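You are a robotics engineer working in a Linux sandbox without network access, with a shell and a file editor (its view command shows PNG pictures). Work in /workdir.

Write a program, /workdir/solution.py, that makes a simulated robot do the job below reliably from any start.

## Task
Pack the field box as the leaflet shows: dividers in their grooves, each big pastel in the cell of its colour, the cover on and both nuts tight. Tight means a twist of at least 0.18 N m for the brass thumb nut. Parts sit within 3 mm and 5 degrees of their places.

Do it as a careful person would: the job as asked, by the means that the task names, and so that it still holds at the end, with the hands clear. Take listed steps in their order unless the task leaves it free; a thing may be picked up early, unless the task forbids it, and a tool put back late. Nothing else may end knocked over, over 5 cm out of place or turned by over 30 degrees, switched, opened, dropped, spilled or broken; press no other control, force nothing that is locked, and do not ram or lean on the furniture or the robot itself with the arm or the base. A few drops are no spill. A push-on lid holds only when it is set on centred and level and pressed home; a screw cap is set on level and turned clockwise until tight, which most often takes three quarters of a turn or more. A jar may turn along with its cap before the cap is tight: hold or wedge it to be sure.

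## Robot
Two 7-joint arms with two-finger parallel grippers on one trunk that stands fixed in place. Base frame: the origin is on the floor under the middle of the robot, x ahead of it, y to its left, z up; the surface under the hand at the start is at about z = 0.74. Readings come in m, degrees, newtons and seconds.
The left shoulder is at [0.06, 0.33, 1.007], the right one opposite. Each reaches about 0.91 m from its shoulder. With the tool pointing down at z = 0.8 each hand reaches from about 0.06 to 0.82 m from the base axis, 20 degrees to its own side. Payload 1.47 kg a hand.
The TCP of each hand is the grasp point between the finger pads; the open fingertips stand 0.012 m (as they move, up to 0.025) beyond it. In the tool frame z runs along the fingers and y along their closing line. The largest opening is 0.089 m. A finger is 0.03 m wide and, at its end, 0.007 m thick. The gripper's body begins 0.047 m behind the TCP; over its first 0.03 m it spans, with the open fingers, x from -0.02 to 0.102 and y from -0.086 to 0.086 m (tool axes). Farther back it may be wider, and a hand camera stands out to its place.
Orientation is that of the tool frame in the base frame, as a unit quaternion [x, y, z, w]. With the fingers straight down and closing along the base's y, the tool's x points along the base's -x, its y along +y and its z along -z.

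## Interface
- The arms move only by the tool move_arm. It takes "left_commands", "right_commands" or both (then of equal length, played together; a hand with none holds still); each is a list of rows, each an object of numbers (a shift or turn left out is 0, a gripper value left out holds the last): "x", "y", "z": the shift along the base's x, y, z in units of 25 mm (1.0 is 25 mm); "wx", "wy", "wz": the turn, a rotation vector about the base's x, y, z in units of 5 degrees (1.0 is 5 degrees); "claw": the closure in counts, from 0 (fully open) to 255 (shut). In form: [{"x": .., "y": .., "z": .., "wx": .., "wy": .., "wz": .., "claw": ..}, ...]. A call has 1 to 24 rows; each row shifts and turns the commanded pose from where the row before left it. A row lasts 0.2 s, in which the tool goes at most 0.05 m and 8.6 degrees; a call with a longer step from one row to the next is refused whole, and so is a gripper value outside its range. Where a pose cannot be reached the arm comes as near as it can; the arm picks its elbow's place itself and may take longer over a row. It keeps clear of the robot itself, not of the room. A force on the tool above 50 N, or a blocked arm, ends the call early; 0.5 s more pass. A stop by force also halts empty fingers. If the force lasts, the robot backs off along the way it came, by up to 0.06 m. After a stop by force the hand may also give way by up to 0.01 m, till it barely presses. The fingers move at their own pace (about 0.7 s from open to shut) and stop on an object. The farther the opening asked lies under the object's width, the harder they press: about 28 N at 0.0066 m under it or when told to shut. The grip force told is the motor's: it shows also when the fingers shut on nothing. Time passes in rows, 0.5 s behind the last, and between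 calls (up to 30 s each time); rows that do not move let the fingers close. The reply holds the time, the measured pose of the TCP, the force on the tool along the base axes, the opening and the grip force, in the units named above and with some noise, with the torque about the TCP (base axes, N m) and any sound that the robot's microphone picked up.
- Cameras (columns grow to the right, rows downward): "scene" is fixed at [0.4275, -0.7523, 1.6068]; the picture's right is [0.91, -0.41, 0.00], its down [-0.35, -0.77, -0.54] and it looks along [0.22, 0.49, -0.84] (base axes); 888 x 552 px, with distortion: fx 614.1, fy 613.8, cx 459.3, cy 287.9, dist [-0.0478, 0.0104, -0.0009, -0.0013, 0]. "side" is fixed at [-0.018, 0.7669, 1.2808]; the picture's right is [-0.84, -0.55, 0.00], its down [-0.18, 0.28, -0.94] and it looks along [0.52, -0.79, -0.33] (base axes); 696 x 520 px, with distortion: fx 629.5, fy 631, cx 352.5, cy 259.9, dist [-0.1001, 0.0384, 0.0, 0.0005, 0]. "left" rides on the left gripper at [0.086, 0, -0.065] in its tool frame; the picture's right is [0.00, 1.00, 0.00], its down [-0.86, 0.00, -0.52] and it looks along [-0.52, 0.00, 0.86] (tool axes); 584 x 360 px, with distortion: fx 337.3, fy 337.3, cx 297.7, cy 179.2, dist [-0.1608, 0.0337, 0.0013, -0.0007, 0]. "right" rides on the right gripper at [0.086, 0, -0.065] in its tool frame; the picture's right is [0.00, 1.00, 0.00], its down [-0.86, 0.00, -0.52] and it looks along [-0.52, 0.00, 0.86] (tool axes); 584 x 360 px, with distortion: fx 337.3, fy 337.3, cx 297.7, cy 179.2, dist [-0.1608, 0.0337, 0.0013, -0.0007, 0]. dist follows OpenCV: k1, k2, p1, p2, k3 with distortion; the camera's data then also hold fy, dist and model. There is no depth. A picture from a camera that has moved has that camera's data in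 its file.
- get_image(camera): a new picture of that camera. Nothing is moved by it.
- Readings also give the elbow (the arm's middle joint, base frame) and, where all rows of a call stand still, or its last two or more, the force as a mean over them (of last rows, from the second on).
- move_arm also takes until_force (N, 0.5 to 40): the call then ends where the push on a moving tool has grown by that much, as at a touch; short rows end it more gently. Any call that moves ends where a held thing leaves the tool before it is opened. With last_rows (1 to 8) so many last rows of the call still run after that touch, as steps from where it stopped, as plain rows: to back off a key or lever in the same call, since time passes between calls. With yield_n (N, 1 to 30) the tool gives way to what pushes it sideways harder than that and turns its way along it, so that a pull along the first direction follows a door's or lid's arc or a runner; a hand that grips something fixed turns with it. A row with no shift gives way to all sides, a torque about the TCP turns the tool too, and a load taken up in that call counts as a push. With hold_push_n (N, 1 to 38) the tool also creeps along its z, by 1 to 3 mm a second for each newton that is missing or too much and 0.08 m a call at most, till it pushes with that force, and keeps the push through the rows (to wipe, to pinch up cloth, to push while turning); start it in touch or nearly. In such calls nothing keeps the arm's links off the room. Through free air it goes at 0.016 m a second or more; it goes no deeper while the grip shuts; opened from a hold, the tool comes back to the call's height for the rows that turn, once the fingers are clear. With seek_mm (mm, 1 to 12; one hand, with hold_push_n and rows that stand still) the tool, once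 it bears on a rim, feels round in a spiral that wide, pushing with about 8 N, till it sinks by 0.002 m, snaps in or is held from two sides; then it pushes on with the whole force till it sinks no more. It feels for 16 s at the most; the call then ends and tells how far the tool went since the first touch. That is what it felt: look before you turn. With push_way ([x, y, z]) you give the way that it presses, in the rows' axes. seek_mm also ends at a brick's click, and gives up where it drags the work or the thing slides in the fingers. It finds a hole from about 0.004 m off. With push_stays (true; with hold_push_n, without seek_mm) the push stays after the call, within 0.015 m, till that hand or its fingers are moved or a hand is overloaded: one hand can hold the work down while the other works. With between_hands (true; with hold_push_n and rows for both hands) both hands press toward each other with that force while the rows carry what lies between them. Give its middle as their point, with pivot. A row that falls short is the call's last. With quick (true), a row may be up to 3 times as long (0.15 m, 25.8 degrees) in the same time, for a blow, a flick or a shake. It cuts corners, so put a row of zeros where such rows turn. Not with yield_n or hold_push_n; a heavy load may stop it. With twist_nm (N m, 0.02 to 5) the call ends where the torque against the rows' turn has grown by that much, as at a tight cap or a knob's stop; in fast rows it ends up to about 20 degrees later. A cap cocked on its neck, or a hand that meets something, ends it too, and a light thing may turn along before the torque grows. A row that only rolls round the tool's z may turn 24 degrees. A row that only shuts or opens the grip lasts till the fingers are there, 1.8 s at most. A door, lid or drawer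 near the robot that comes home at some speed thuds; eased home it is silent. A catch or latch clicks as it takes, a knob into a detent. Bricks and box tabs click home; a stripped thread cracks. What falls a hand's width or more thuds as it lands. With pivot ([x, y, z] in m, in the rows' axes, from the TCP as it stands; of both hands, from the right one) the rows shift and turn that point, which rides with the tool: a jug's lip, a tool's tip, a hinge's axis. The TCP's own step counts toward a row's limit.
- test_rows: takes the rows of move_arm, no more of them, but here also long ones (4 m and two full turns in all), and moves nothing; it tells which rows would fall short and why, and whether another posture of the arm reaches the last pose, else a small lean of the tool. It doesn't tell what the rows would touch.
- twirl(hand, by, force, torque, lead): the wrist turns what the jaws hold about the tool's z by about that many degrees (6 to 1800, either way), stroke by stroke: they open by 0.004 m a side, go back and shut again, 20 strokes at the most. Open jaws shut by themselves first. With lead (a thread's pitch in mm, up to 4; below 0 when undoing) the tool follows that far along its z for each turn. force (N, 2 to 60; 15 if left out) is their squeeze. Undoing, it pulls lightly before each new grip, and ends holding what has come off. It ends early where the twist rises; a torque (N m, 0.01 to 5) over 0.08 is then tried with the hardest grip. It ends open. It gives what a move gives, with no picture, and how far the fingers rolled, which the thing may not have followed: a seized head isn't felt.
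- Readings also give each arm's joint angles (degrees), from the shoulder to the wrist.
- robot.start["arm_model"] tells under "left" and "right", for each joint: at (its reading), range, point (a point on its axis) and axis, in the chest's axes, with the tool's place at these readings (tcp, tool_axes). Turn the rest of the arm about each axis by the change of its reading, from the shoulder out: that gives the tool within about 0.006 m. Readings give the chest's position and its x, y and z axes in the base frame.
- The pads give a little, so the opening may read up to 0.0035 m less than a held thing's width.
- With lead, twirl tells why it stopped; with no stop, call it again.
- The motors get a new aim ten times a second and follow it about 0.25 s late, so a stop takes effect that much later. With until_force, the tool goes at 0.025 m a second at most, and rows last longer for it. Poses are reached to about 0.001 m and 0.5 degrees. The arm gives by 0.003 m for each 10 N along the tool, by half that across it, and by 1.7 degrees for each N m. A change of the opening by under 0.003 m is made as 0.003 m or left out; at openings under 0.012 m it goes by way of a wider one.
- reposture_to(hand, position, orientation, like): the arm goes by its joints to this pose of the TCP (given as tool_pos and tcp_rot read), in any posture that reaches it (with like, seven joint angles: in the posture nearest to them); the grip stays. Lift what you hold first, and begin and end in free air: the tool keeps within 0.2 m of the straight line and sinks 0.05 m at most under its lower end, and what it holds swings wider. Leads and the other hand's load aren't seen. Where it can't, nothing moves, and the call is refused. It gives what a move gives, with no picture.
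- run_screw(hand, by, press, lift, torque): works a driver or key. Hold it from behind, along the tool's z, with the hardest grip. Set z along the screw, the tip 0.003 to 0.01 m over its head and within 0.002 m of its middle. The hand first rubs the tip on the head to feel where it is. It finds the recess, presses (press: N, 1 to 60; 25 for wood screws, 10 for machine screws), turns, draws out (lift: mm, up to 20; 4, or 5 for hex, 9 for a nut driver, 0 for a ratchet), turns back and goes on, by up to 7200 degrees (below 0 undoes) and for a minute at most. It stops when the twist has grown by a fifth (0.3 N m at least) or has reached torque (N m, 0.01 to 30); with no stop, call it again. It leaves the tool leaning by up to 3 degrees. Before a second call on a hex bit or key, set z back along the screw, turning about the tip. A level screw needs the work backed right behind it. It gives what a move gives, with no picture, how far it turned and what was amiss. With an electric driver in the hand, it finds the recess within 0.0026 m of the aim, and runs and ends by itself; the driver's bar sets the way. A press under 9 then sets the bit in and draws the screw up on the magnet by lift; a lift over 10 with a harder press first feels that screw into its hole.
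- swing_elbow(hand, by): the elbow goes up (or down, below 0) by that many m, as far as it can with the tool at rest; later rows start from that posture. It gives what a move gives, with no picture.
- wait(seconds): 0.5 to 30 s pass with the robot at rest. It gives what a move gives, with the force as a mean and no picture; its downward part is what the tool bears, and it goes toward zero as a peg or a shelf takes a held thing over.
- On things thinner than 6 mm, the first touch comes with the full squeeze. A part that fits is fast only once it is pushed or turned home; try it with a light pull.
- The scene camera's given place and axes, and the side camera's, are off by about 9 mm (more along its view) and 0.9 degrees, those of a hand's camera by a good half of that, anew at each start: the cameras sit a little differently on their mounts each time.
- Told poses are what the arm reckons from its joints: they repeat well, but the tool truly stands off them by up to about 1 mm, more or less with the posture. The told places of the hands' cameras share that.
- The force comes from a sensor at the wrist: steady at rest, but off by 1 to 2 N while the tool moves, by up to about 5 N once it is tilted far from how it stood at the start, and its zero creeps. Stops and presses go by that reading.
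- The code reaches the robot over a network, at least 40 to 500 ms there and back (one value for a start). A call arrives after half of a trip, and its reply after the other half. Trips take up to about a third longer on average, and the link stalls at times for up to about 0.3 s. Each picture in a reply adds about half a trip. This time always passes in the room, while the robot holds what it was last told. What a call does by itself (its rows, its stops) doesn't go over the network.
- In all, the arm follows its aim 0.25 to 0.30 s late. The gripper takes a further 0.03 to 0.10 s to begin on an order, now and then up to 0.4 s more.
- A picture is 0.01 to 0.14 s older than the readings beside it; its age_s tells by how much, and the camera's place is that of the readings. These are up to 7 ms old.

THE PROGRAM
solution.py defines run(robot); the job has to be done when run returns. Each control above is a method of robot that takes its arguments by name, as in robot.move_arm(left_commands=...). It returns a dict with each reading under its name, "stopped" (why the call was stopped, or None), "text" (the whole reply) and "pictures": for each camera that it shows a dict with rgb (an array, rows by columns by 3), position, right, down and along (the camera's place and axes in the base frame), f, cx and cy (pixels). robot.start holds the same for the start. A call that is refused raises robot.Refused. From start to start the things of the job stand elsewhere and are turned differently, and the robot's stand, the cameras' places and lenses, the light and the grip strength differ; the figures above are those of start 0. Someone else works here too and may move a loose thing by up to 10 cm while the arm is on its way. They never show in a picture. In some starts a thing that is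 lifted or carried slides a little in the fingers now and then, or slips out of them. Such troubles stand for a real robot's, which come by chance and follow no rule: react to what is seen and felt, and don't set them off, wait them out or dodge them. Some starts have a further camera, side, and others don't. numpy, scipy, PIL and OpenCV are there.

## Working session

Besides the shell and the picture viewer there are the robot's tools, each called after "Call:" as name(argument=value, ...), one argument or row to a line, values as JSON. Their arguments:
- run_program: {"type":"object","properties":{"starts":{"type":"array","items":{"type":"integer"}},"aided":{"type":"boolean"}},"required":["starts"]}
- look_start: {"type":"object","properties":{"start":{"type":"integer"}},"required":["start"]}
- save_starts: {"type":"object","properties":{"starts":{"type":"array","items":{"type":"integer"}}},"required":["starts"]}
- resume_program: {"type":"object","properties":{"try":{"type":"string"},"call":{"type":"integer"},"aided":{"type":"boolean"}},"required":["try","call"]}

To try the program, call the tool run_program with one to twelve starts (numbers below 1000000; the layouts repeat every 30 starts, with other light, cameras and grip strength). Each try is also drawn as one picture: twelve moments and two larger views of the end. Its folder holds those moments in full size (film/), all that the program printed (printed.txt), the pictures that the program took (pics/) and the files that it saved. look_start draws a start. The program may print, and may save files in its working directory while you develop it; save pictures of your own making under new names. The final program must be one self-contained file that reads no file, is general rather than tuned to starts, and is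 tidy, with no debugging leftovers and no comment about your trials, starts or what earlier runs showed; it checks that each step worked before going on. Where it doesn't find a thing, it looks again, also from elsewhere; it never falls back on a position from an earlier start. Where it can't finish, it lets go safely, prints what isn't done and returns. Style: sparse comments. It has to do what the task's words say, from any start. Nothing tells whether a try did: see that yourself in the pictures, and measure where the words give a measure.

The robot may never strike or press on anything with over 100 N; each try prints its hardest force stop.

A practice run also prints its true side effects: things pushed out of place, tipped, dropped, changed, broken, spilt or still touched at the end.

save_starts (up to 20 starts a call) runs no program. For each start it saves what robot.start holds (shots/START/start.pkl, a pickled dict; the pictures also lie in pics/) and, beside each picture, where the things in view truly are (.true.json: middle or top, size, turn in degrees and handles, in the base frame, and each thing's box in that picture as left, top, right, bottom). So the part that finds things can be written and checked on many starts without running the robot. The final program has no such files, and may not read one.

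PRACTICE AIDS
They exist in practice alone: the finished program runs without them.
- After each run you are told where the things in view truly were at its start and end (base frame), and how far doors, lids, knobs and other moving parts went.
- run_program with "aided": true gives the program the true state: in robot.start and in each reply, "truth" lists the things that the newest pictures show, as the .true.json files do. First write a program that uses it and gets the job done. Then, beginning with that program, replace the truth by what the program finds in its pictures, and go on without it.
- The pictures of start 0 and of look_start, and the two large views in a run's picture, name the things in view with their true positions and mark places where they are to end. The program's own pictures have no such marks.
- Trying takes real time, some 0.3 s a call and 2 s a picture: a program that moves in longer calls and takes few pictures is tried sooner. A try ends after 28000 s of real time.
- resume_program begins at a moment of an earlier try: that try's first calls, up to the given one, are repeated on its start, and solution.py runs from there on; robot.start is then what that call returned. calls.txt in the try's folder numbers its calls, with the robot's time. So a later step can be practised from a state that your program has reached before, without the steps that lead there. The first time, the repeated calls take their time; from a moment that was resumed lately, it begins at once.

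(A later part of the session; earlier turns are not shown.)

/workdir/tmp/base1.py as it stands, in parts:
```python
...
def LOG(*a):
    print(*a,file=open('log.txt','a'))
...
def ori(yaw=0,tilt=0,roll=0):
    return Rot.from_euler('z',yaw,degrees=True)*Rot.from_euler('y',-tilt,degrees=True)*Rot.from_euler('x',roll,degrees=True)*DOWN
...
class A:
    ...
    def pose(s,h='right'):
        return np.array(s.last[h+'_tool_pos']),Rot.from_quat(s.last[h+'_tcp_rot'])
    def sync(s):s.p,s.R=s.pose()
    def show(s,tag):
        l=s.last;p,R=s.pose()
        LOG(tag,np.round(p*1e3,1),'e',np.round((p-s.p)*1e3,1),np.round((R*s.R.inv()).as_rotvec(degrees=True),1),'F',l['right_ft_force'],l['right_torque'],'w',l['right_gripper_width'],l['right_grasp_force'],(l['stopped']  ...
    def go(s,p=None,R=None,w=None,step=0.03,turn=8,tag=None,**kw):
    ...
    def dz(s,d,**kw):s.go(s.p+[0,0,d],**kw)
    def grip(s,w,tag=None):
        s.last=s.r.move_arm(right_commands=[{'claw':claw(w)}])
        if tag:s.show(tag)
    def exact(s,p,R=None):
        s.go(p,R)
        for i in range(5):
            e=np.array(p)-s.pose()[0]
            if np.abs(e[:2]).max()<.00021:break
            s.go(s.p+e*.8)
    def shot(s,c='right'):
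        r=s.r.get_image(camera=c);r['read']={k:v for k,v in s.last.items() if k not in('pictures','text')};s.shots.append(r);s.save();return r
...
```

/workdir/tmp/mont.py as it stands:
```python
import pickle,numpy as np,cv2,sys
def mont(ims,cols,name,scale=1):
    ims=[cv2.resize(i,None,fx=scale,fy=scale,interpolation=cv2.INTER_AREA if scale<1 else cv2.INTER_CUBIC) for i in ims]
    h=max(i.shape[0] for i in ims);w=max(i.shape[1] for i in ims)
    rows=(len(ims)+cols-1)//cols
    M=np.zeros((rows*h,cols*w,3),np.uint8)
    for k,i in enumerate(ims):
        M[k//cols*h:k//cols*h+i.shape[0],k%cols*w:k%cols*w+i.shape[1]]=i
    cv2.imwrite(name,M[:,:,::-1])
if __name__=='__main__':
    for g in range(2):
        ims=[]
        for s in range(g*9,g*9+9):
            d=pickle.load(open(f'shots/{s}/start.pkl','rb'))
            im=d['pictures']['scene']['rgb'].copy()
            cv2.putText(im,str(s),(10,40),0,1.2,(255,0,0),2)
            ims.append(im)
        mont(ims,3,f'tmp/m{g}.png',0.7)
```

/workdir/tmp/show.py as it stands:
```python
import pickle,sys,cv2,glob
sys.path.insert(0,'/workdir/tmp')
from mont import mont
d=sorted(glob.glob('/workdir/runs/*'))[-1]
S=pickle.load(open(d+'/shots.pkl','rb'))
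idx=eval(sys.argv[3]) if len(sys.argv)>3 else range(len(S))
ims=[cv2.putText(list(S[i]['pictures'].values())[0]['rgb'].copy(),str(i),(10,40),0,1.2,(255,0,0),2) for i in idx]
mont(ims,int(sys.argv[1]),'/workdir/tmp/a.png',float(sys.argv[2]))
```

Call:
run_program(
  starts=[0],
)

```text
start 0: the program ran to its end; ended at 225 s after 137 calls; force stops 0; side effects: none; picture: runs/007_start0/film.png
truly, at the start (base frame, m): long divider middle [0.598, -0.2, 0.763], turned -90.0 degrees; short divider middle [0.613, 0.06, 0.763], turned -90.0 degrees; short divider middle [0.555, 0.06, 0.763], turned -90.0 degrees; short divider middle [0.568, -0.46, 0.763], turned -90.0 degrees; big yellow pastel middle [0.668, -0.484, 0.761], turned 0.0 degrees; big orange pastel middle [0.768, -0.541, 0.761], turned 0.0 degrees; big red pastel middle [0.632, -0.366, 0.762], turned -69.0 degrees; big brown pastel middle [0.768, -0.427, 0.761], turned 0.0 degrees; big green pastel middle [0.609, -0.594, 0.757], turned -69.0 degrees; big teal pastel middle [0.768, -0.37, 0.761], turned 0.0 degrees; big blue pastel middle [0.768, -0.484, 0.761], turned 0.0 degrees; big purple pastel middle [0.668, -0.427, 0.761], turned 0.0 degrees; field box cover middle [0.741, 0.055, 0.767], turned -90.0 degrees; brass thumb nut middle [0.475, -0.263, 0.747], turned 106.0 degrees; brass thumb nut middle [0.482, -0.373, 0.747], turned -57.0 degrees; packing board middle [0.673, -0.2, 0.749], turned -90.0 degrees
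truly, at the end (base frame, m): long divider middle [0.731, -0.2, 0.771], turned -90.0 degrees; short divider middle [0.731, -0.156, 0.771], turned 0.0 degrees; short divider middle [0.731, -0.2, 0.771], turned 0.0 degrees; short divider middle [0.731, -0.244, 0.771], turned 0.0 degrees; big yellow pastel middle [0.668, -0.484, 0.761], turned 0.0 degrees; big orange pastel middle [0.768, -0.541, 0.761], turned 0.0 degrees; big red pastel middle [0.632, -0.366, 0.762], turned -70.0 degrees; big brown pastel middle [0.768, -0.427, 0.761], turned 0.0 degrees; big green pastel middle [0.609, -0.595, 0.757], turned -69.0 degrees; big teal pastel middle [0.768, -0.37, 0.761], turned 0.0 degrees; big blue pastel middle [0.768, -0.484, 0.761], turned 0.0 degrees; big purple pastel middle [0.668, -0.427, 0.761], turned 0.0 degrees; field box cover middle [0.741, 0.055, 0.767], turned -90.0 degrees; brass thumb nut middle [0.475, -0.263, 0.747], turned 106.0 degrees; brass thumb nut middle [0.482, -0.373, 0.747], turned -57.0 degrees; walnut field box middle [0.731, -0.2, 0.777], turned -90.0 degrees
```

```bash
cd /workdir; d=$(ls -d runs/* | tail -1); cut -c1-260 $d/log.txt; python3 tmp/show.py 4 .7; tail -1 $d/calls.txt
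```

```text
home [ 550.6 -249.9  980.6] e [0. 0. 0.] [0. 0. 0.] F [0.0, 0.1, 0.2] [-0.01, -0.01, -0.01] w 0.0887 0.0  []
[7.0, 4.9, 2.3, 108.8, -0.2, 66.6, 9.3]
grip [ 598.2 -199.5  786.7] e [-0.4  0.5 -0.6] [ 0.1 -0.2 -0.4] F [0.5, -0.3, -0.2] [0.05, 0.08, -0.01] w 0.0041 25.8  []
at 1 1.5 0 [ 732.2 -198.6  823.9] e [ 0.6 -0.2 -0.2] [ 0.1 -0.2  0.2] F [-0.1, 0.4, 0.0] [-0.05, -0.01, 0.01] w 0.0041 25.9  []
    in [ 731.5 -198.5  820.6] e [-0.1 -0.1  5.5] [ 0.1 -0.2  0.2] F [-0.1, 0.0, -0.1] [-0.01, 0.0, -0.02] w 0.0041 25.8 6 (right hand): the force on the tool changed by as much as was asked; the  ["stopped in row 6 (right hand): the force on the tool changed b
26.3
    seek [ 730.8 -198.8  794.7] e [ -0.7  -0.3 -25.9] [ 0.2  0.  -0.2] F [0.3, 0.2, 1.0] [-0.05, -0.03, -0.01] w 0.0041 25.8 2 (right hand): it sank and bears again, or is held from two sides; the com ['the right tool went since the first touch: [-0.0007, -0.0
        31.4 stopped in row 2 (right hand): it sank and bears again, or is held from two sides; the commanded pose is now the measured one
at -1.2 -1 0 [ 728.6 -200.8  823.5] e [-1.  -0.  -0.5] [ 0.2 -0.2  0. ] F [0.3, 0.1, -0.5] [-0.02, 0.05, 0.0] w 0.0041 25.8  []
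    in [ 729.  -200.8  820.3] e [-0.6 -0.   5.3] [ 0.1 -0.2  0. ] F [-0.5, 0.2, 0.2] [-0.07, -0.07, 0.0] w 0.0041 26.1 6 (right hand): the force on the tool changed by as much as was asked; the  ["stopped in row 6 (right hand): the force on the tool changed by
41.8
    seek [ 730.1 -199.2  807.5] e [  1.1   1.6 -12.8] [-4.3 -0.4 -0.2] F [0.8, 0.0, 1.3] [0.03, 0.01, 0.0] w 0.0041 25.6 2 (right hand): it sank and bears again, or is held from two sides; the com ['the right tool went since the first touch: [0.0005, 0.002, -0
        46.8 stopped in row 2 (right hand): it sank and bears again, or is held from two sides; the commanded pose is now the measured one
at 0 2 0 [ 731.  -197.9  824.6] e [0.3 0.  0.6] [-0.2  0.  -0.2] F [-0.7, 0.3, -0.1] [-0.04, -0.1, 0.0] w 0.0041 26.1  []
    in [ 731.2 -197.9  814.5] e [ 0.5  0.  -0.5] [-0.2  0.1 -0.2] F [-0.3, 0.0, 0.5] [0.0, -0.05, 0.0] w 0.0041 26.3  []
at 0.5 0 0.5 [ 731.4 -200.   824.7] e [-0.1 -0.2  0.7] [ 0.2 -0.1 -0.1] F [-0.2, 0.2, -0.2] [-0.03, -0.02, -0.01] w 0.0041 25.8  []
    in [ 731.8 -199.7  814.6] e [ 0.3  0.1 -0.4] [ 0.2 -0.1 -0.1] F [0.2, -0.3, 0.0] [0.05, 0.03, 0.0] w 0.0041 25.8  []
at 0 1 -0.8 [ 731.2 -198.8  824.7] e [0.  0.1 0.8] [-0.2  0.1  0.3] F [-0.7, -0.4, 0.5] [0.02, 0.07, 0.09] w 0.0041 25.6  []
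    in [ 731.3 -199.   814.6] e [ 0.1 -0.1 -0.3] [-0.1  0.1  0.3] F [-0.8, 0.0, 0.7] [0.02, 0.05, 0.09] w 0.0041 25.6  []
at 0 0 0 [ 730.8 -200.   824. ] e [ 0.2  0.2 -0.8] [ 0.3 -0.2 -0.2] F [0.4, -0.1, -0.2] [0.02, 0.05, 0.01] w 0.0041 25.9  []
    in [ 731.1 -200.2  814.7] e [ 0.5 -0.  -1.1] [ 0.2 -0.1 -0.2] F [-0.5, -0.5, 0.2] [0.08, -0.08, 0.0] w 0.0041 26.6  []
    home [ 731.1 -200.2  812.9] e [ 0.5 -0.  23.1] [-0.  -0.2 -0.2] F [0.0, -0.3, 0.6] [-0.02, -0.06, 0.03] w 0.0041 25.4 6 (right hand): the force on the tool changed by as much as was asked; the  ["stopped in row 6 (right hand): the force on the tool changed
open [ 731.  -200.1  812.8] e [-0.1  0.1 -0.1] [0. 0. 0.] F [-0.4, -0.4, 0.4] [0.08, -0.05, 0.0] w 0.0139 0.0  []
grip [612.7  40.5 787.9] e [-0.7  0.5  0.3] [0.3 0.3 0.4] F [0.4, -0.3, 0.3] [0.05, -0.04, -0.04] w 0.0041 26.0  []
at [ 750.6 -155.9  826.7] e [0.1 0.1 1.2] [ 0.3 -0.  -0.2] F [-0.1, -0.2, -0.2] [0.04, -0.02, 0.0] w 0.0041 26.2  []
    in [ 750.9 -155.   819.4] e [0.4 1.  2.9] [ 0.3  0.1 -0.1] F [0.3, 0.6, -0.3] [0.03, 0.05, 0.04] w 0.0041 26.0 11 (right hand): the force on the tool changed by as much as was asked; the ["stopped in row 11 (right hand): the force on the tool changed by as
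    seek [ 750.5 -156.7  804.3] e [ -0.4  -1.7 -15.1] [ 0.1  1.  -0.2] F [0.7, 0.5, 0.9] [-0.03, 0.02, 0.12] w 0.0041 25.9 2 (right hand): it sank and bears again, or is held from two sides; the com ['the right tool went since the first touch: [-0.0009, -0.001
        126.1 stopped in row 2 (right hand): it sank and bears again, or is held from two sides; the commanded pose is now the measured one
    home [ 750.4 -156.7  804.2] e [-0.1  0.  10.7] [-0.1 -0.1  0. ] F [0.9, 0.5, 0.8] [-0.05, 0.02, 0.14] w 0.0041 26.0 5 (right hand): the force on the tool changed by as much as was asked; the  ["stopped in row 5 (right hand): the force on the tool changed b
    seek [ 750.3 -154.   800.7] e [-0.1  2.7 -3.5] [-1.5  0.2  0.1] F [1.2, -7.6, 6.6] [-0.17, 0.09, 0.2] w 0.0041 25.7  ['the right tool went since the first touch: [-0.0002, 0.0025, -0.0035]']
        145.2 None
open [ 750.3 -154.2  799.9] e [ 0.  -0.2 -0.8] [ 0.7  0.2 -0. ] F [-0.2, 0.1, 0.3] [-0.01, -0.03, 0.0] w 0.0139 0.1  []
go [ 746.9 -147.6  844.2] e [-3.4  6.4 -6.5] [ 0.7  0.2 -0. ] F [-0.2, -0.2, 0.0] [0.04, -0.02, -0.01] w 0.0139 0.2  []
go [ 746.7 -147.6  853.8] e [-3.6  6.4 -6.2] [ 0.7  0.2 -0. ] F [0.1, -0.3, 0.3] [0.06, 0.0, -0.01] w 0.0139 0.1  []
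grip [555.1  40.1 786.6] e [0.2 0.3 0.6] [-0.1  0.1  0.2] F [0.0, 0.3, 0.3] [-0.04, -0.01, 0.0] w 0.0041 26.2  []
at [ 750.2 -200.1  824. ] e [0.3 0.1 0.1] [ 0.2 -0.1  0. ] F [0.3, -0.1, 0.3] [0.01, 0.04, 0.0] w 0.0041 25.7  []
    in [ 750.5 -199.3  819.2] e [0.6 0.9 4.3] [ 0.3 -0.1 -0.1] F [-0.6, 0.1, 0.8] [0.1, -0.07, -0.03] w 0.0041 25.9 10 (right hand): the force on the tool changed by as much as was asked; the ["stopped in row 10 (right hand): the force on the tool changed by a
    seek [ 751.3 -199.3  794.6] e [  0.8   0.  -24.6] [-0.3  0.1  0.3] F [-0.3, -0.2, 1.0] [0.02, -0.02, 0.0] w 0.0041 26.0 2 (right hand): it sank and bears again, or is held from two sides; the com ['the right tool went since the first touch: [0.0003, -0.000
        181.7 stopped in row 2 (right hand): it sank and bears again, or is held from two sides; the commanded pose is now the measured one
    home [ 751.3 -199.2  794.6] e [0.  0.1 2.4] [0. 0. 0.] F [-0.6, -0.2, 0.8] [0.0, -0.05, -0.01] w 0.0041 25.9 3 (right hand): the force on the tool changed by as much as was asked; the  ["stopped in row 3 (right hand): the force on the tool changed by as mu
open [ 751.3 -199.2  794.6] e [0. 0. 0.] [0. 0. 0.] F [0.1, -0.4, 0.4] [0.07, 0.01, 0.0] w 0.0139 0.1  []
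grip [ 568.6 -480.1  787.3] e [ 0.2 -0.1  0.4] [-0.1  0.4  0.1] F [-0.7, 0.2, 0.5] [-0.05, -0.03, 0.0] w 0.0041 25.7  []
at [ 751.2 -243.9  826.4] e [0.1 0.1 1.5] [-0.1  0.   0.1] F [0.0, -0.3, 0.0] [0.05, 0.01, 0.0] w 0.0041 25.7  []
    in [ 751.1 -243.6  815.7] e [ 0.   0.4 -0.2] [-0.1  0.   0.1] F [-0.2, -0.4, 0.3] [0.06, -0.03, 0.0] w 0.0041 25.9  []
    home [ 750.9 -243.6  795.4] e [-0.2  0.4  2.5] [-0.1  0.   0. ] F [-0.1, 0.2, 0.5] [0.01, 0.04, -0.03] w 0.0041 25.5 24 (right hand): the force on the tool changed by as much as was asked; the ["stopped in row 24 (right hand): the force on the tool changed
open [ 751.  -243.5  795.3] e [ 0.1  0.1 -0.1] [0. 0. 0.] F [0.0, 0.2, 0.0] [-0.03, 0.0, -0.01] w 0.0139 0.1  []
137 225.1 s get_image
```

View /workdir/tmp/a.png

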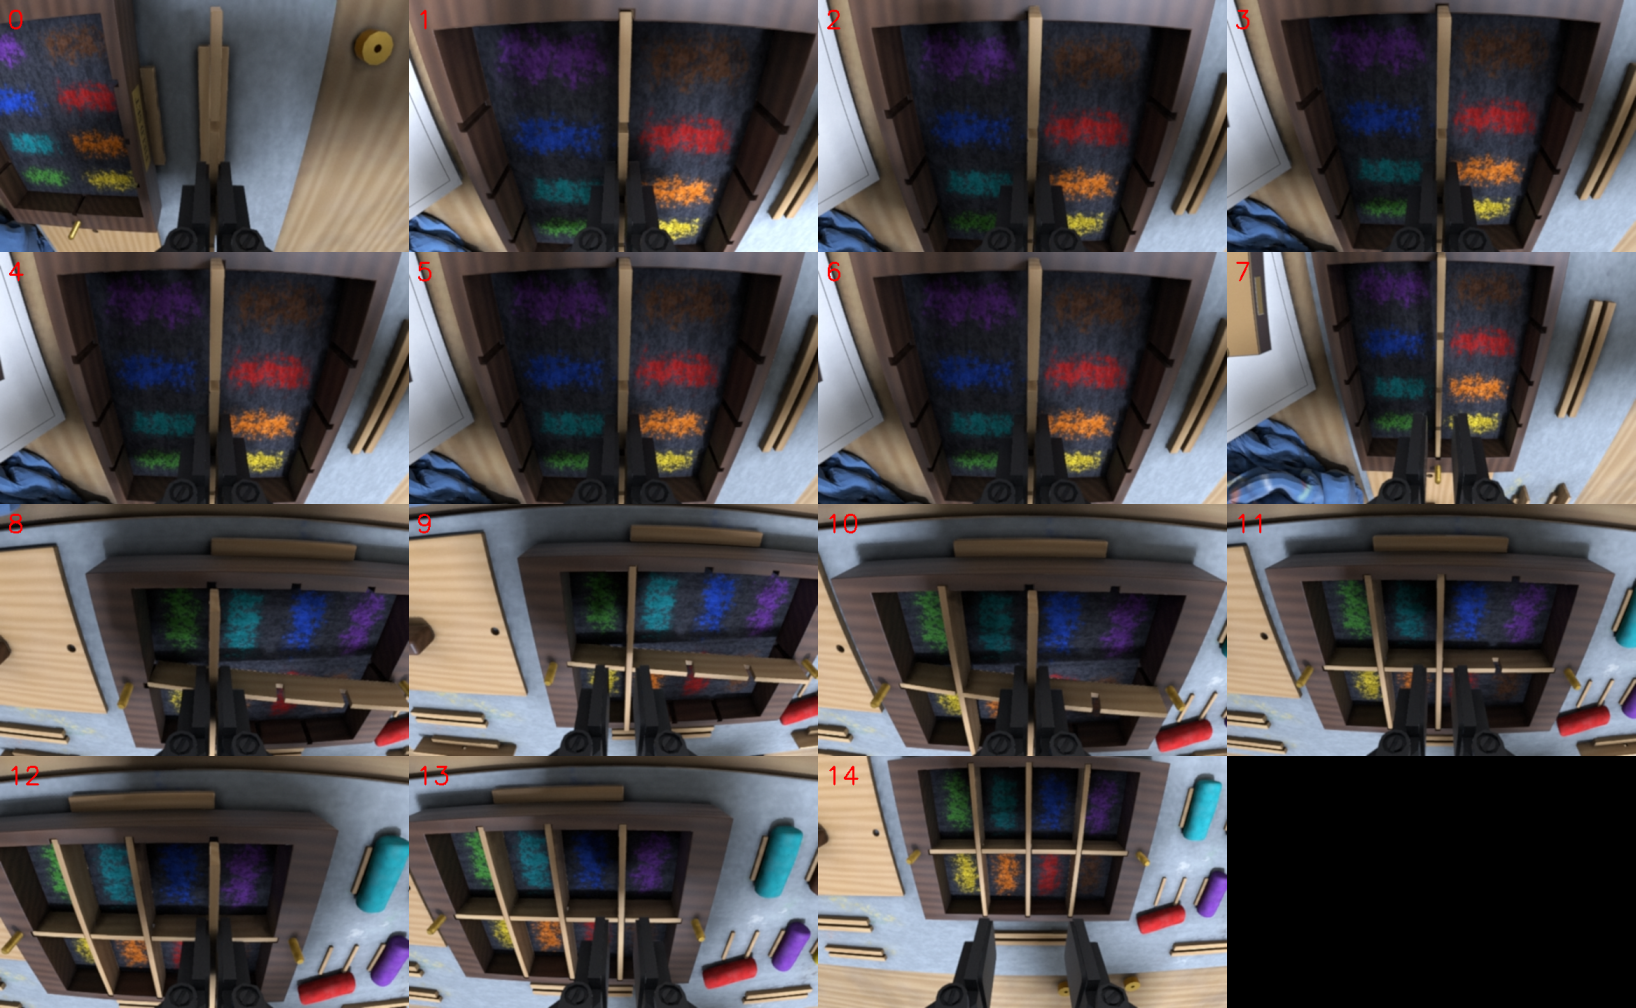

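```bash
cd /workdir; sed -i "s/'stops'))\])/'stops','stopped'))])/" tmp/base1.py; cat tmp/base1.py > solution.py; cat >> solution.py <<'E'
def run(robot):
    a=A(robot)
    def pastel(x,y,cx,cy,deep,tip,tilt,wopen,centre):
        a.sync();a.go([x,y,.86],ori(180,-8),w=.034);a.sync();a.exact([x-.003,y,.81],ori(180,-8 if x>.7 else 0));a.shot()
        R=a.R;p=np.array([x,y,.761])-R.apply([0,0,.025-deep])
        a.exact(p);a.grip(.012,'grip');pg=a.pose()[0];a.dz(.06);a.shot();a.show('up')
        R=ori(180,tilt);p=np.array([cx,cy,tip])-R.apply([0,0,.025])+[0,pg[1]-y,0]
        a.go(p+[0,0,.05],R);a.sync();a.exact(p+[0,0,.012],R)
        a.dz(-.012,step=.001,until_force=2.,tag='    in');a.shot()
        a.grip(wopen,'open');a.shot()
        if centre:a.grip(centre,'centre');a.grip(wopen,'open')
        a.dz(.03);a.shot()
    pastel(.768,-.37,.767,-.178,.004,.776,-8,.026,0)
    pastel(.768,-.484,.767,-.222,.004,.770,-8,.026,0)
    pastel(.668,-.427,.767,-.266,.006,.776,-4,.026,0)
    pastel(.668,-.484,.695,-.134,.004,.776,0,.026,0)
    pastel(.768,-.427,.695,-.266,.003,.776,-8,.026,0)
    a.go([.72,-.2,.90],ori(180),w=.04);a.shot()
E
```

```text
(no output)
```

Call:
resume_program(
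  try="runs/007_start0",
  call=136,
)

```text
start 0: the program ran to its end; ended at 370 s after 131 calls; force stops 0; side effects: none; picture: runs/008_start0/film.png
truly, at the start (base frame, m): long divider middle [0.598, -0.2, 0.763], turned -90.0 degrees; short divider middle [0.613, 0.06, 0.763], turned -90.0 degrees; short divider middle [0.555, 0.06, 0.763], turned -90.0 degrees; short divider middle [0.568, -0.46, 0.763], turned -90.0 degrees; big yellow pastel middle [0.668, -0.484, 0.761], turned 0.0 degrees; big orange pastel middle [0.768, -0.541, 0.761], turned 0.0 degrees; big red pastel middle [0.632, -0.366, 0.762], turned -69.0 degrees; big brown pastel middle [0.768, -0.427, 0.761], turned 0.0 degrees; big green pastel middle [0.609, -0.594, 0.757], turned -69.0 degrees; big teal pastel middle [0.768, -0.37, 0.761], turned 0.0 degrees; big blue pastel middle [0.768, -0.484, 0.761], turned 0.0 degrees; big purple pastel middle [0.668, -0.427, 0.761], turned 0.0 degrees; field box cover middle [0.741, 0.055, 0.767], turned -90.0 degrees; brass thumb nut middle [0.475, -0.263, 0.747], turned 106.0 degrees; brass thumb nut middle [0.482, -0.373, 0.747], turned -57.0 degrees; packing board middle [0.673, -0.2, 0.749], turned -90.0 degrees
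truly, at the end (base frame, m): long divider middle [0.725, -0.203, 0.771], turned -90.0 degrees; short divider middle [0.725, -0.159, 0.771], turned 0.0 degrees; short divider middle [0.725, -0.203, 0.771], turned 0.0 degrees; short divider middle [0.725, -0.247, 0.771], turned 0.0 degrees; big yellow pastel middle [0.687, -0.135, 0.769], turned 3.0 degrees; big orange pastel middle [0.756, -0.545, 0.761], turned -1.0 degrees; big red pastel middle [0.623, -0.367, 0.761], turned -71.0 degrees; big brown pastel middle [0.685, -0.27, 0.77], turned -1.0 degrees; big green pastel middle [0.601, -0.596, 0.757], turned -52.0 degrees; big teal pastel middle [0.765, -0.178, 0.769], turned -1.0 degrees; big blue pastel middle [0.76, -0.221, 0.769], turned -3.0 degrees; big purple pastel middle [0.761, -0.263, 0.769], turned 0.0 degrees; field box cover middle [0.739, 0.052, 0.767], turned -91.0 degrees; brass thumb nut middle [0.475, -0.263, 0.747], turned 106.0 degrees; brass thumb nut middle [0.482, -0.373, 0.747], turned -57.0 degrees; walnut field box middle [0.725, -0.203, 0.777], turned -90.0 degrees
```

```bash
cd /workdir; d=$(ls -d runs/* | tail -1); cut -c1-160 $d/log.txt; python3 tmp/show.py 5 .62; tail -1 $d/calls.txt
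```

```text
go [ 766.  -370.5  784.9] e [ 0.9 -0.5  3.1] [ 0.2 -0.1  0.1] F [-0.3, -0.5, 1.0] [0.07, -0.03, 0.0] w 0.034 0.1  []
grip [ 765.1 -370.9  782.3] e [ 0.1 -0.8  1.2] [ 0.1 -0.   0.1] F [-0.3, 0.1, 2.3] [-0.01, -0.06, -0.01] w 0.0224 23.3  []
up [ 764.5 -370.1  841.3] e [-0.5 -0.   0.2] [0.1 0.1 0.1] F [-0.2, -0.5, -0.2] [0.08, -0.02, 0.01] w 0.0224 22.8  []
    in [ 763.1 -179.1  801.3] e [-0.3 -0.7  0.6] [0.1 0.1 0.1] F [-0.2, 0.2, 1.2] [-0.02, 0.03, -0.01] w 0.0224 23.2 13 (right hand): the force on the tool chan
open [ 763.4 -178.1  801.8] e [0.3 1.  0.5] [0. 0. 0.] F [0.5, 1.6, 1.0] [0.03, 0.04, 0.0] w 0.0257 0.2  []
go [ 764.9 -483.7  782.1] e [0.5 0.5 1.9] [-0.2 -0.1 -0.5] F [0.2, 0.0, 0.4] [0.01, 0.04, -0.02] w 0.034 0.1  []
go [ 765.7 -484.4  781.6] e [1.2 0.1 1.7] [-0.2 -0.3 -0.4] F [0.0, -0.2, 0.3] [0.04, 0.01, 0.0] w 0.034 0.0  []
grip [ 765.6 -483.2  781.2] e [1.1 1.3 1.3] [-0.1 -0.3 -0.4] F [1.3, 1.9, 0.3] [0.0, 0.01, -0.16] w 0.0287 27.9  []
go [ 763. -485.  836.] e [-1.5 -0.5 -3.9] [-0.4  0.4 -0.4] F [0.4, -1.6, -4.6] [0.26, 0.06, 0.03] w 0.0228 25.8  []
up [ 763. -485.  836.] e [-1.5 -0.5 -3.9] [-0.4  0.4 -0.4] F [0.4, -1.6, -4.6] [0.26, 0.06, 0.03] w 0.0228 25.8  []
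go [ 763.3 -221.3  813.4] e [-0.2 -0.1  6.6] [ 0.2 -0.5  0.1] F [-7.1, -1.8, 8.8] [0.03, -0.06, -0.03] w 0.0228 26.1  []
go [ 763.5 -220.7  810.9] e [-0.2  0.4  9.5] [ 0.3 -0.5  0.1] F [-9.9, -1.4, 11.7] [0.01, 0.01, -0.04] w 0.0224 26.2  []
go [ 763.5 -220.8  810.8] e [-0.2  0.7 12.7] [ 0.4 -0.5  0.1] F [-12.4, -2.3, 16.2] [0.15, 0.11, -0.03] w 0.0224 26.2  []
go [ 763.5 -220.8  810.7] e [-0.2  1.  15.8] [ 0.7 -0.5  0.2] F [-13.6, -1.8, 19.7] [0.2, 0.22, -0.03] w 0.0224 25.4  []
go [ 763.5 -220.8  810.6] e [-0.2  1.4 18.9] [ 0.8 -0.5  0.2] F [-16.3, -2.4, 23.5] [0.24, 0.29, -0.04] w 0.0224 26.3  []
go [ 763.6 -220.8  810.5] e [-0.2  1.7 21.8] [ 0.9 -0.4  0.3] F [-21.1, -2.8, 27.7] [0.27, 0.36, 0.0] w 0.0224 25.4  []
    in [ 763.8 -221.8  810.6] e [ 0.   0.7 33.9] [ 0.6 -0.1  0.3] F [-1.9, -0.3, 3.0] [0.02, 0.08, 0.01] w 0.0224 25.6 2 (right hand): the force on the tool cha
open [ 763.7 -221.5  810.6] e [-0.1  0.3  0. ] [-0.1 -0.  -0. ] F [-0.3, -0.1, 0.3] [0.02, -0.04, 0.0] w 0.0264 0.0  []
grip [ 668.1 -427.1  780.1] e [-0.1 -0.3  0.1] [ 0.   0.1 -0.1] F [-0.1, -0.4, 1.9] [-0.08, -0.05, -0.02] w 0.0219 22.6  []
up [ 668.3 -427.2  839.9] e [ 0.1 -0.4 -0.1] [ 0.   0.2 -0.1] F [-0.1, -0.2, 0.6] [0.04, -0.01, -0.01] w 0.0219 22.4  []
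    in [ 765.3 -265.8  809.6] e [-0.5  0.6  8. ] [-0.2  0.2 -0.1] F [-0.3, 0.2, 1.0] [0.0, 0.02, -0.01] w 0.0219 22.9 7 (right hand): the force on the tool chan
open [ 765.4 -265.8  809.8] e [0.1 0.  0.2] [0. 0. 0.] F [-0.4, 0.3, 0.4] [-0.02, -0.06, -0.02] w 0.0264 0.1  []
grip [ 667.9 -484.2  783. ] e [-0.3 -0.3  0.3] [-0.  -0.3  0.2] F [-0.4, -0.2, 0.5] [0.0, -0.06, -0.01] w 0.0224 25.2  []
up [ 667.6 -483.9  842.6] e [-0.6  0.  -0.1] [ 0.1 -0.3  0.2] F [-0.7, 0.4, -0.6] [-0.05, -0.1, -0.01] w 0.0224 24.8  []
go [ 695.8 -132.8  815.2] e [0.8 1.4 2.2] [ 0.2 -0.2  0. ] F [2.0, 1.2, 2.1] [-0.1, -0.09, -0.01] w 0.0224 24.5  []
go [ 696.  -133.1  815. ] e [1.6 2.2 3.8] [ 0.3 -0.2 -0.1] F [3.1, 1.8, 4.2] [-0.03, 0.03, -0.05] w 0.0224 24.8  []
go [ 696.4 -134.1  814.3] e [2.8 2.1 4.7] [ 0.3 -0.3 -0.1] F [3.4, 2.0, 4.8] [-0.06, 0.01, -0.06] w 0.0224 25.4  []
go [ 696.  -134.3  814.4] e [3.6 2.  5.8] [ 0.3 -0.5 -0.1] F [4.5, 1.4, 6.1] [0.06, 0.03, -0.07] w 0.0224 24.2  []
go [ 695.3 -134.6  813.6] e [3.7 1.6 6.1] [ 0.3 -0.6 -0.1] F [4.1, 0.8, 6.3] [0.01, 0.01, -0.03] w 0.0224 25.1  []
go [ 695.3 -134.6  812.8] e [3.9 1.3 5.8] [ 0.3 -0.5 -0.1] F [4.7, 1.0, 5.3] [0.0, 0.01, -0.03] w 0.0224 24.6  []
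    in [ 695.1 -134.6  810.8] e [ 3.7  1.3 15.8] [ 0.3 -0.5 -0.1] F [0.3, 0.3, 0.3] [-0.02, 0.04, -0.01] w 0.0224 25.0 4 (right hand): the force on the tool cha
open [ 695.5 -134.5  811.5] e [0.4 0.1 0.7] [0. 0. 0.] F [0.3, 0.4, 0.3] [-0.03, 0.04, 0.0] w 0.0264 0.0  []
grip [ 764.7 -428.6  783.1] e [-0.1 -2.2 -0.2] [-0.7 -0.1 -0.4] F [-0.3, -2.8, 0.5] [-0.01, -0.01, -0.04] w 0.0228 25.3  []
up [ 765.1 -426.9  842.6] e [ 0.3 -0.5 -0.7] [-0.4 -0.1 -0.3] F [-0.8, 0.3, 0.4] [-0.03, -0.11, -0.01] w 0.0228 24.9  []
    in [ 691.4 -268.1  802.4] e [-0.1 -0.5  1.6] [0.2 0.1 0.2] F [-0.4, 0.5, 0.4] [-0.06, -0.03, -0.01] w 0.0224 25.1 13 (right hand): the force on the tool cha
open [ 691.5 -268.   802.4] e [0.1 0.1 0. ] [0. 0. 0.] F [-0.4, 0.2, -0.1] [-0.02, -0.06, -0.01] w 0.0257 0.0  []
267 370.1 s get_image
```

View /workdir/tmp/a.png

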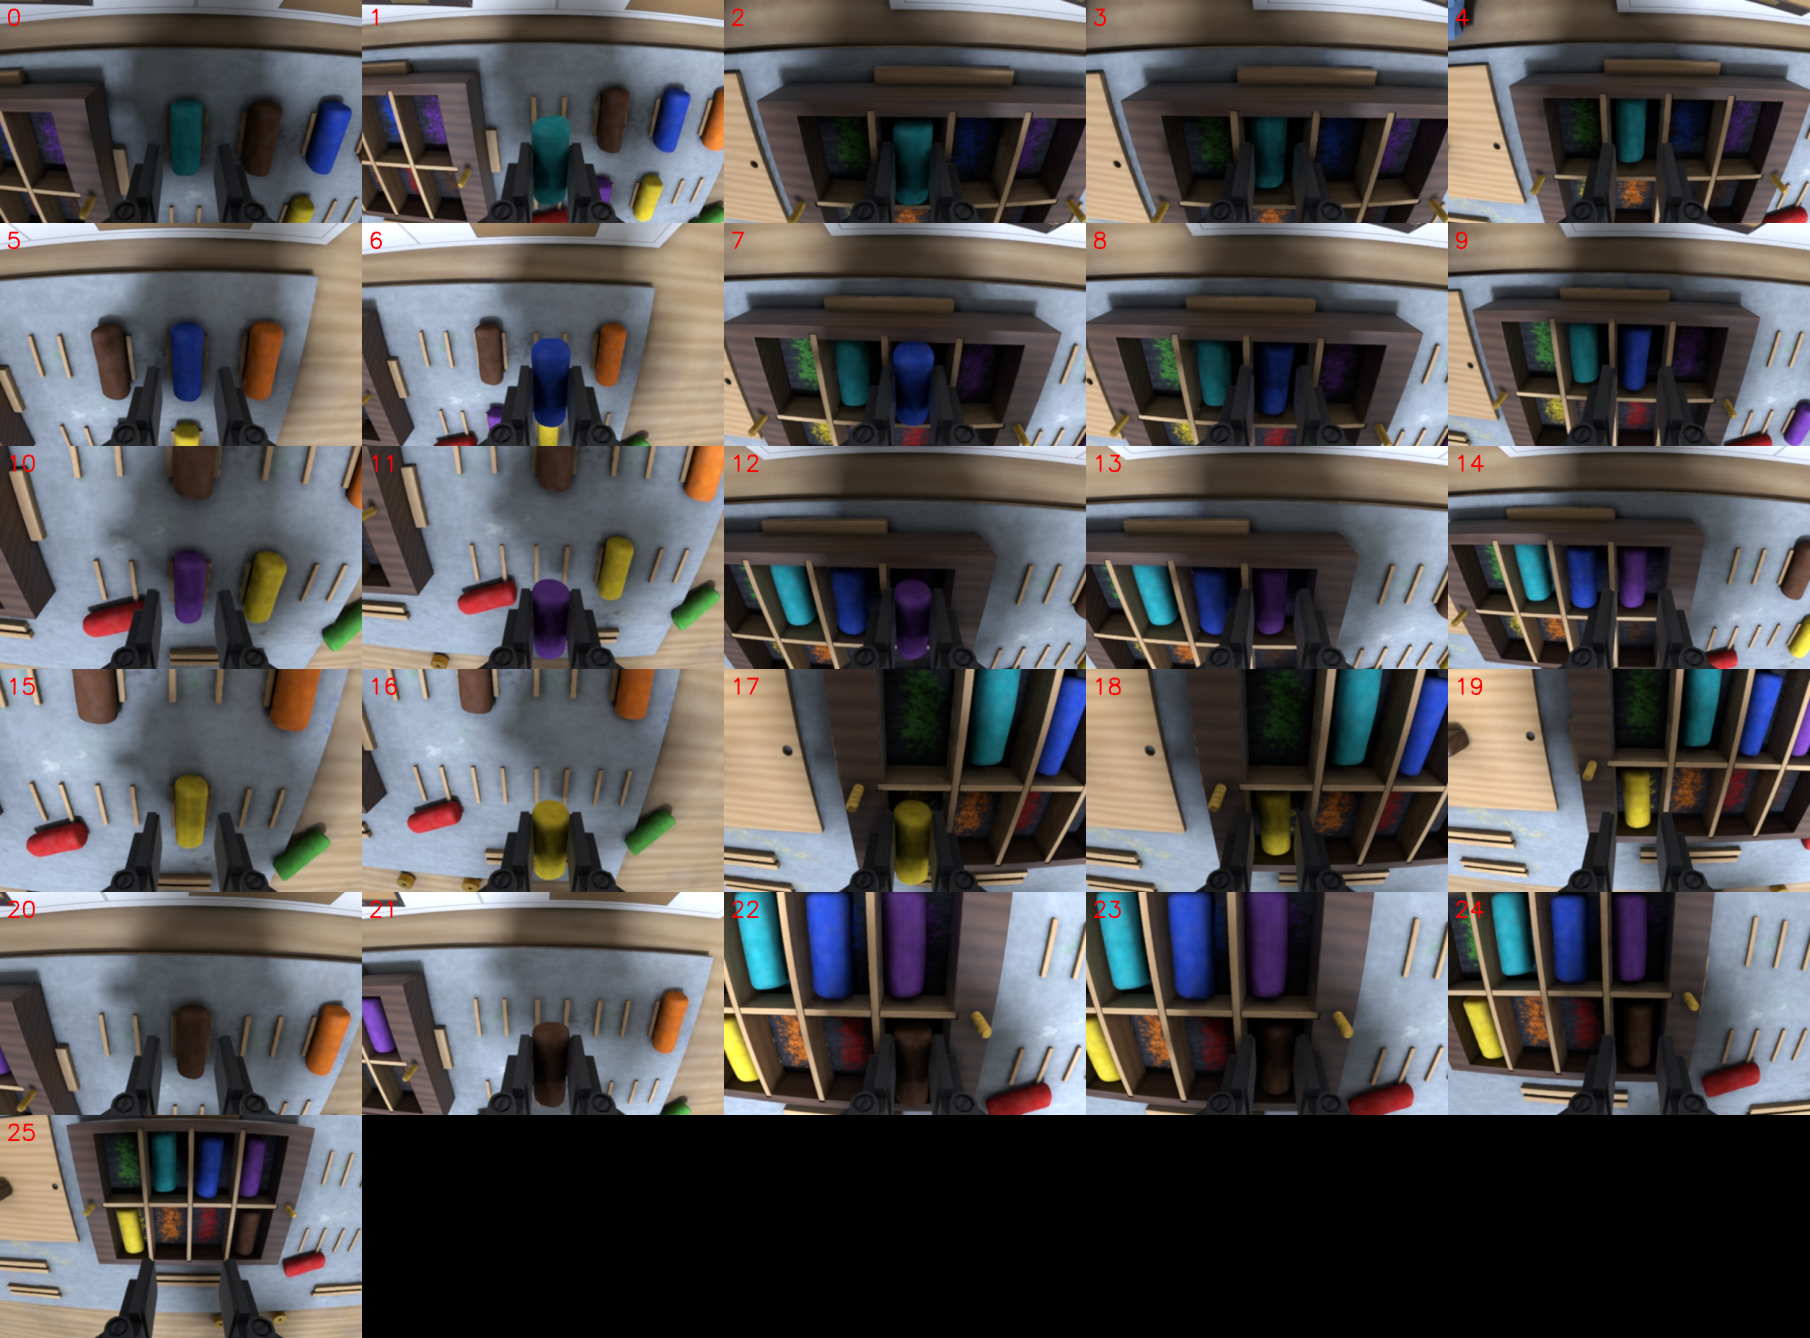

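```bash
cd /workdir; cat tmp/base1.py > solution.py; cat >> solution.py <<'E'
def run(robot):
    a=A(robot)
    # cover by the handle's ends, leaning outward
    R=ori(180,-25)
    a.go([.72,0,.90],R,w=.0887);a.sync();a.exact([.741,.055,.772]-R.apply([0,0,.006+.05]),R);a.shot();a.show('hover')
    a.exact([.741,.055,.772]-R.apply([0,0,.006]),R);a.shot();a.grip(0,'grip');a.shot();pg=a.pose()[0];LOG(a.last['right_joint angles'])
    a.dz(.02,step=.005,tag='lift');a.dz(.06);a.shot()
    d=np.array([-.01,-.255,0])
    a.go(pg+d+[0,0,.08]);a.sync();a.exact(pg+d+[0,0,.058]);a.shot();a.show('over')
    a.dz(-.026,step=.001,until_force=2.5,tag='    in');a.shot()
    a.grip(.0887,'open');a.dz(.05);a.go([.72,-.2,.90],ori(180));a.shot()
    for (x,y),sy,mode in (((.475,-.263),-.3,0),((.482,-.373),-.1,1)):
        a.go([x,y,.90],ori(180),w=.04);a.sync();a.exact([x,y,.80]);a.shot();a.exact([x,y,.74+.003+.025]);a.grip(.015,'grip');pg=a.pose()[0]
        a.dz(.12);a.shot()
        a.go([.731,sy,.87]);a.sync();a.exact([.731+pg[0]-x,sy+pg[1]-y,pg[2]+.063+.008]);a.shot();a.show('over')
        a.dz(-.02,step=.001,until_force=2.5,tag='    in');a.shot()
        if mode:
            a.last=robot.move_arm(right_commands=[{'wz':-4}]*6,hold_push_n=4);a.show('turn');a.sync()
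        for k in range(3):
            a.last=robot.twirl(hand='right',by=720,torque=.25,lead=1.);a.show('twirl');LOG(a.last['time_s'],a.last['stopped']);a.shot()
        a.sync();a.dz(.05);a.shot()
E
```

```text
(no output)
```

Call:
resume_program(
  try="runs/007_start0",
  call=136,
)

```text
start 0: the program ran to its end; ended at 630 s after 84 calls; force stops 0; side effects: none; picture: runs/009_start0/film.png
truly, at the start (base frame, m): long divider middle [0.598, -0.2, 0.763], turned -90.0 degrees; short divider middle [0.613, 0.06, 0.763], turned -90.0 degrees; short divider middle [0.555, 0.06, 0.763], turned -90.0 degrees; short divider middle [0.568, -0.46, 0.763], turned -90.0 degrees; big yellow pastel middle [0.668, -0.484, 0.761], turned 0.0 degrees; big orange pastel middle [0.768, -0.541, 0.761], turned 0.0 degrees; big red pastel middle [0.632, -0.366, 0.762], turned -69.0 degrees; big brown pastel middle [0.768, -0.427, 0.761], turned 0.0 degrees; big green pastel middle [0.609, -0.594, 0.757], turned -69.0 degrees; big teal pastel middle [0.768, -0.37, 0.761], turned 0.0 degrees; big blue pastel middle [0.768, -0.484, 0.761], turned 0.0 degrees; big purple pastel middle [0.668, -0.427, 0.761], turned 0.0 degrees; field box cover middle [0.741, 0.055, 0.767], turned -90.0 degrees; brass thumb nut middle [0.475, -0.263, 0.747], turned 106.0 degrees; brass thumb nut middle [0.482, -0.373, 0.747], turned -57.0 degrees; packing board middle [0.673, -0.2, 0.749], turned -90.0 degrees
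truly, at the end (base frame, m): long divider middle [0.73, -0.2, 0.771], turned -90.0 degrees; short divider middle [0.73, -0.156, 0.771], turned 0.0 degrees; short divider middle [0.731, -0.244, 0.771], turned 0.0 degrees; big yellow pastel middle [0.668, -0.484, 0.761], turned 0.0 degrees; big orange pastel middle [0.768, -0.541, 0.761], turned 0.0 degrees; big red pastel middle [0.632, -0.366, 0.761], turned -71.0 degrees; big brown pastel middle [0.768, -0.427, 0.761], turned 0.0 degrees; big green pastel middle [0.609, -0.596, 0.757], turned -69.0 degrees; big teal pastel middle [0.768, -0.37, 0.761], turned 0.0 degrees; big blue pastel middle [0.768, -0.484, 0.761], turned 0.0 degrees; big purple pastel middle [0.668, -0.427, 0.761], turned 0.0 degrees; field box cover middle [0.73, -0.199, 0.801], turned -90.0 degrees; brass thumb nut middle [0.731, -0.299, 0.799], turned 112.0 degrees; brass thumb nut middle [0.73, -0.1, 0.798], turned -85.0 degrees; walnut field box middle [0.73, -0.199, 0.777], turned -90.0 degrees; packing board middle [0.673, -0.2, 0.749], turned -90.0 degrees
```

```bash
cd /workdir; d=$(ls -d runs/* | tail -1); cut -c1-420 $d/log.txt; python3 tmp/show.py 5 .62; tail -1 $d/calls.txt
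```

```text
hover [717.   54.9 822.6] e [-0.6  0.7 -0. ] [0.2 0.  0. ] F [-0.3, -0.4, 0.3] [0.06, -0.03, 0.02] w 0.0887 0.1  []
grip [738.4  55.  777.6] e [-0.5  1.   0.8] [0.2 0.  0.3] F [-1.8, -1.2, 3.6] [-0.12, 0.13, -0.15] w 0.0801 27.7  []
[34.2, 64.3, -3.9, 56.7, -15.5, 38.8, 43.2]
lift [738.1  54.9 797.4] e [-0.8  0.9  0.6] [0.1 0.  0.4] F [-0.2, -0.1, -1.1] [0.03, 0.0, -0.01] w 0.0801 27.2  []
over [ 728.2 -199.7  835.4] e [-0.3  0.3 -0.1] [0.1 0.  0. ] F [0.0, 0.1, -1.3] [0.0, 0.01, -0.01] w 0.0801 28.1  []
    in [ 728.2 -199.9  811.3] e [-0.3  0.1  1.8] [0.1 0.  0. ] F [-0.6, 0.4, 1.3] [0.22, 0.05, 0.08] w 0.0801 27.6 3 (right hand): the force on the tool changed by as much as was asked; the  []
open [ 728.3 -200.   811.3] e [ 0.1 -0.1  0. ] [0. 0. 0.] F [-0.5, 0.3, 0.4] [-0.03, -0.04, -0.02] w 0.0887 0.1  []
grip [ 474.6 -263.   767.8] e [-0.4  0.  -0.2] [ 0.   0.1 -0. ] F [-0.2, 0.4, 0.6] [-0.03, -0.04, 0.0] w 0.024 27.3  []
over [ 730.4 -300.   838.3] e [-0.2 -0.  -0.5] [0. 0. 0.] F [-0.3, 0.4, 0.0] [-0.06, -0.06, 0.0] w 0.024 27.8  []
    in [ 730.  -299.5  833.3] e [-0.6  0.5 14.5] [-0.   0.1 -0. ] F [0.1, 0.3, -0.4] [-0.03, 0.01, -0.01] w 0.024 27.5 8 (right hand): the force on the tool changed by as much as was asked; the  []
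twirl [ 730.7 -299.4  831.7] e [ 0.7  0.1 -1.6] [-0.2 -0.3 -0.5] F [-0.2, 0.3, 0.4] [-0.02, -0.03, 0.0] w 0.0372 0.1  ['fingers rolled: 720.0', 'strokes: 6']
339.6 None
twirl [ 729.3 -299.4  829.9] e [-0.7  0.1 -3.4] [-0.8  0.1 -0.6] F [-0.3, 0.1, 0.5] [0.01, -0.03, 0.0] w 0.0364 0.1  ['fingers rolled: 720.0', 'strokes: 6']
389.9 None
twirl [ 730.  -298.9  828.6] e [ 0.   0.6 -4.7] [-1.6  0.5 -1.1] F [0.2, 0.1, 0.0] [0.0, 0.02, -0.02] w 0.0372 0.1  ['fingers rolled: 720.0', 'strokes: 6']
439.8 None
grip [ 482.2 -373.2  768.5] e [ 0.5 -0.3  0.8] [0. 0. 0.] F [0.1, -0.4, 0.3] [0.1, 0.0, -0.02] w 0.0252 25.4  []
over [ 731.2 -100.3  839.1] e [-0.6  0.3 -1.4] [-0.   0.   0.1] F [0.0, 0.2, -0.6] [0.0, 0.0, -0.02] w 0.0252 25.8  []
    in [ 731.5 -100.5  825.4] e [-0.3  0.1  4.9] [0. 0. 0.] F [0.4, -0.1, 0.4] [0.04, 0.01, -0.03] w 0.0245 22.8 18 (right hand): the force on the tool changed by as much as was asked; the []
turn [ 730.2 -101.3  825.2] e [-1.3 -0.8 -0.2] [  -0.    -0.2 -120.3] F [-3.2, -2.0, 2.2] [0.09, 0.14, 0.0] w 0.024 23.1  []
twirl [730.8 -99.9 823.7] e [ 0.6  1.4 -1.5] [-0.  -0.  -0.2] F [0.0, -0.3, 0.2] [0.08, -0.01, -0.02] w 0.0372 0.0  ['fingers rolled: 720.0', 'strokes: 5']
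521.3 None
twirl [730.4 -99.7 821.9] e [ 0.2  1.6 -3.3] [ 0.5 -0.1 -0.4] F [0.2, -0.3, 0.4] [0.08, 0.01, -0.03] w 0.0372 0.1  ['fingers rolled: 720.0', 'strokes: 5']
571.5 None
twirl [730.4 -99.3 820.4] e [ 0.2  2.  -4.8] [1.000e+00 1.000e-01 1.492e+02] F [0.0, -0.1, 0.1] [0.04, 0.0, -0.03] w 0.0364 0.0 e wrist rose to the torque asked for ['fingers rolled: 619.0', 'strokes: 6']
628.3 the twist at the wrist rose to the torque asked for
220 629.9 s get_image
```

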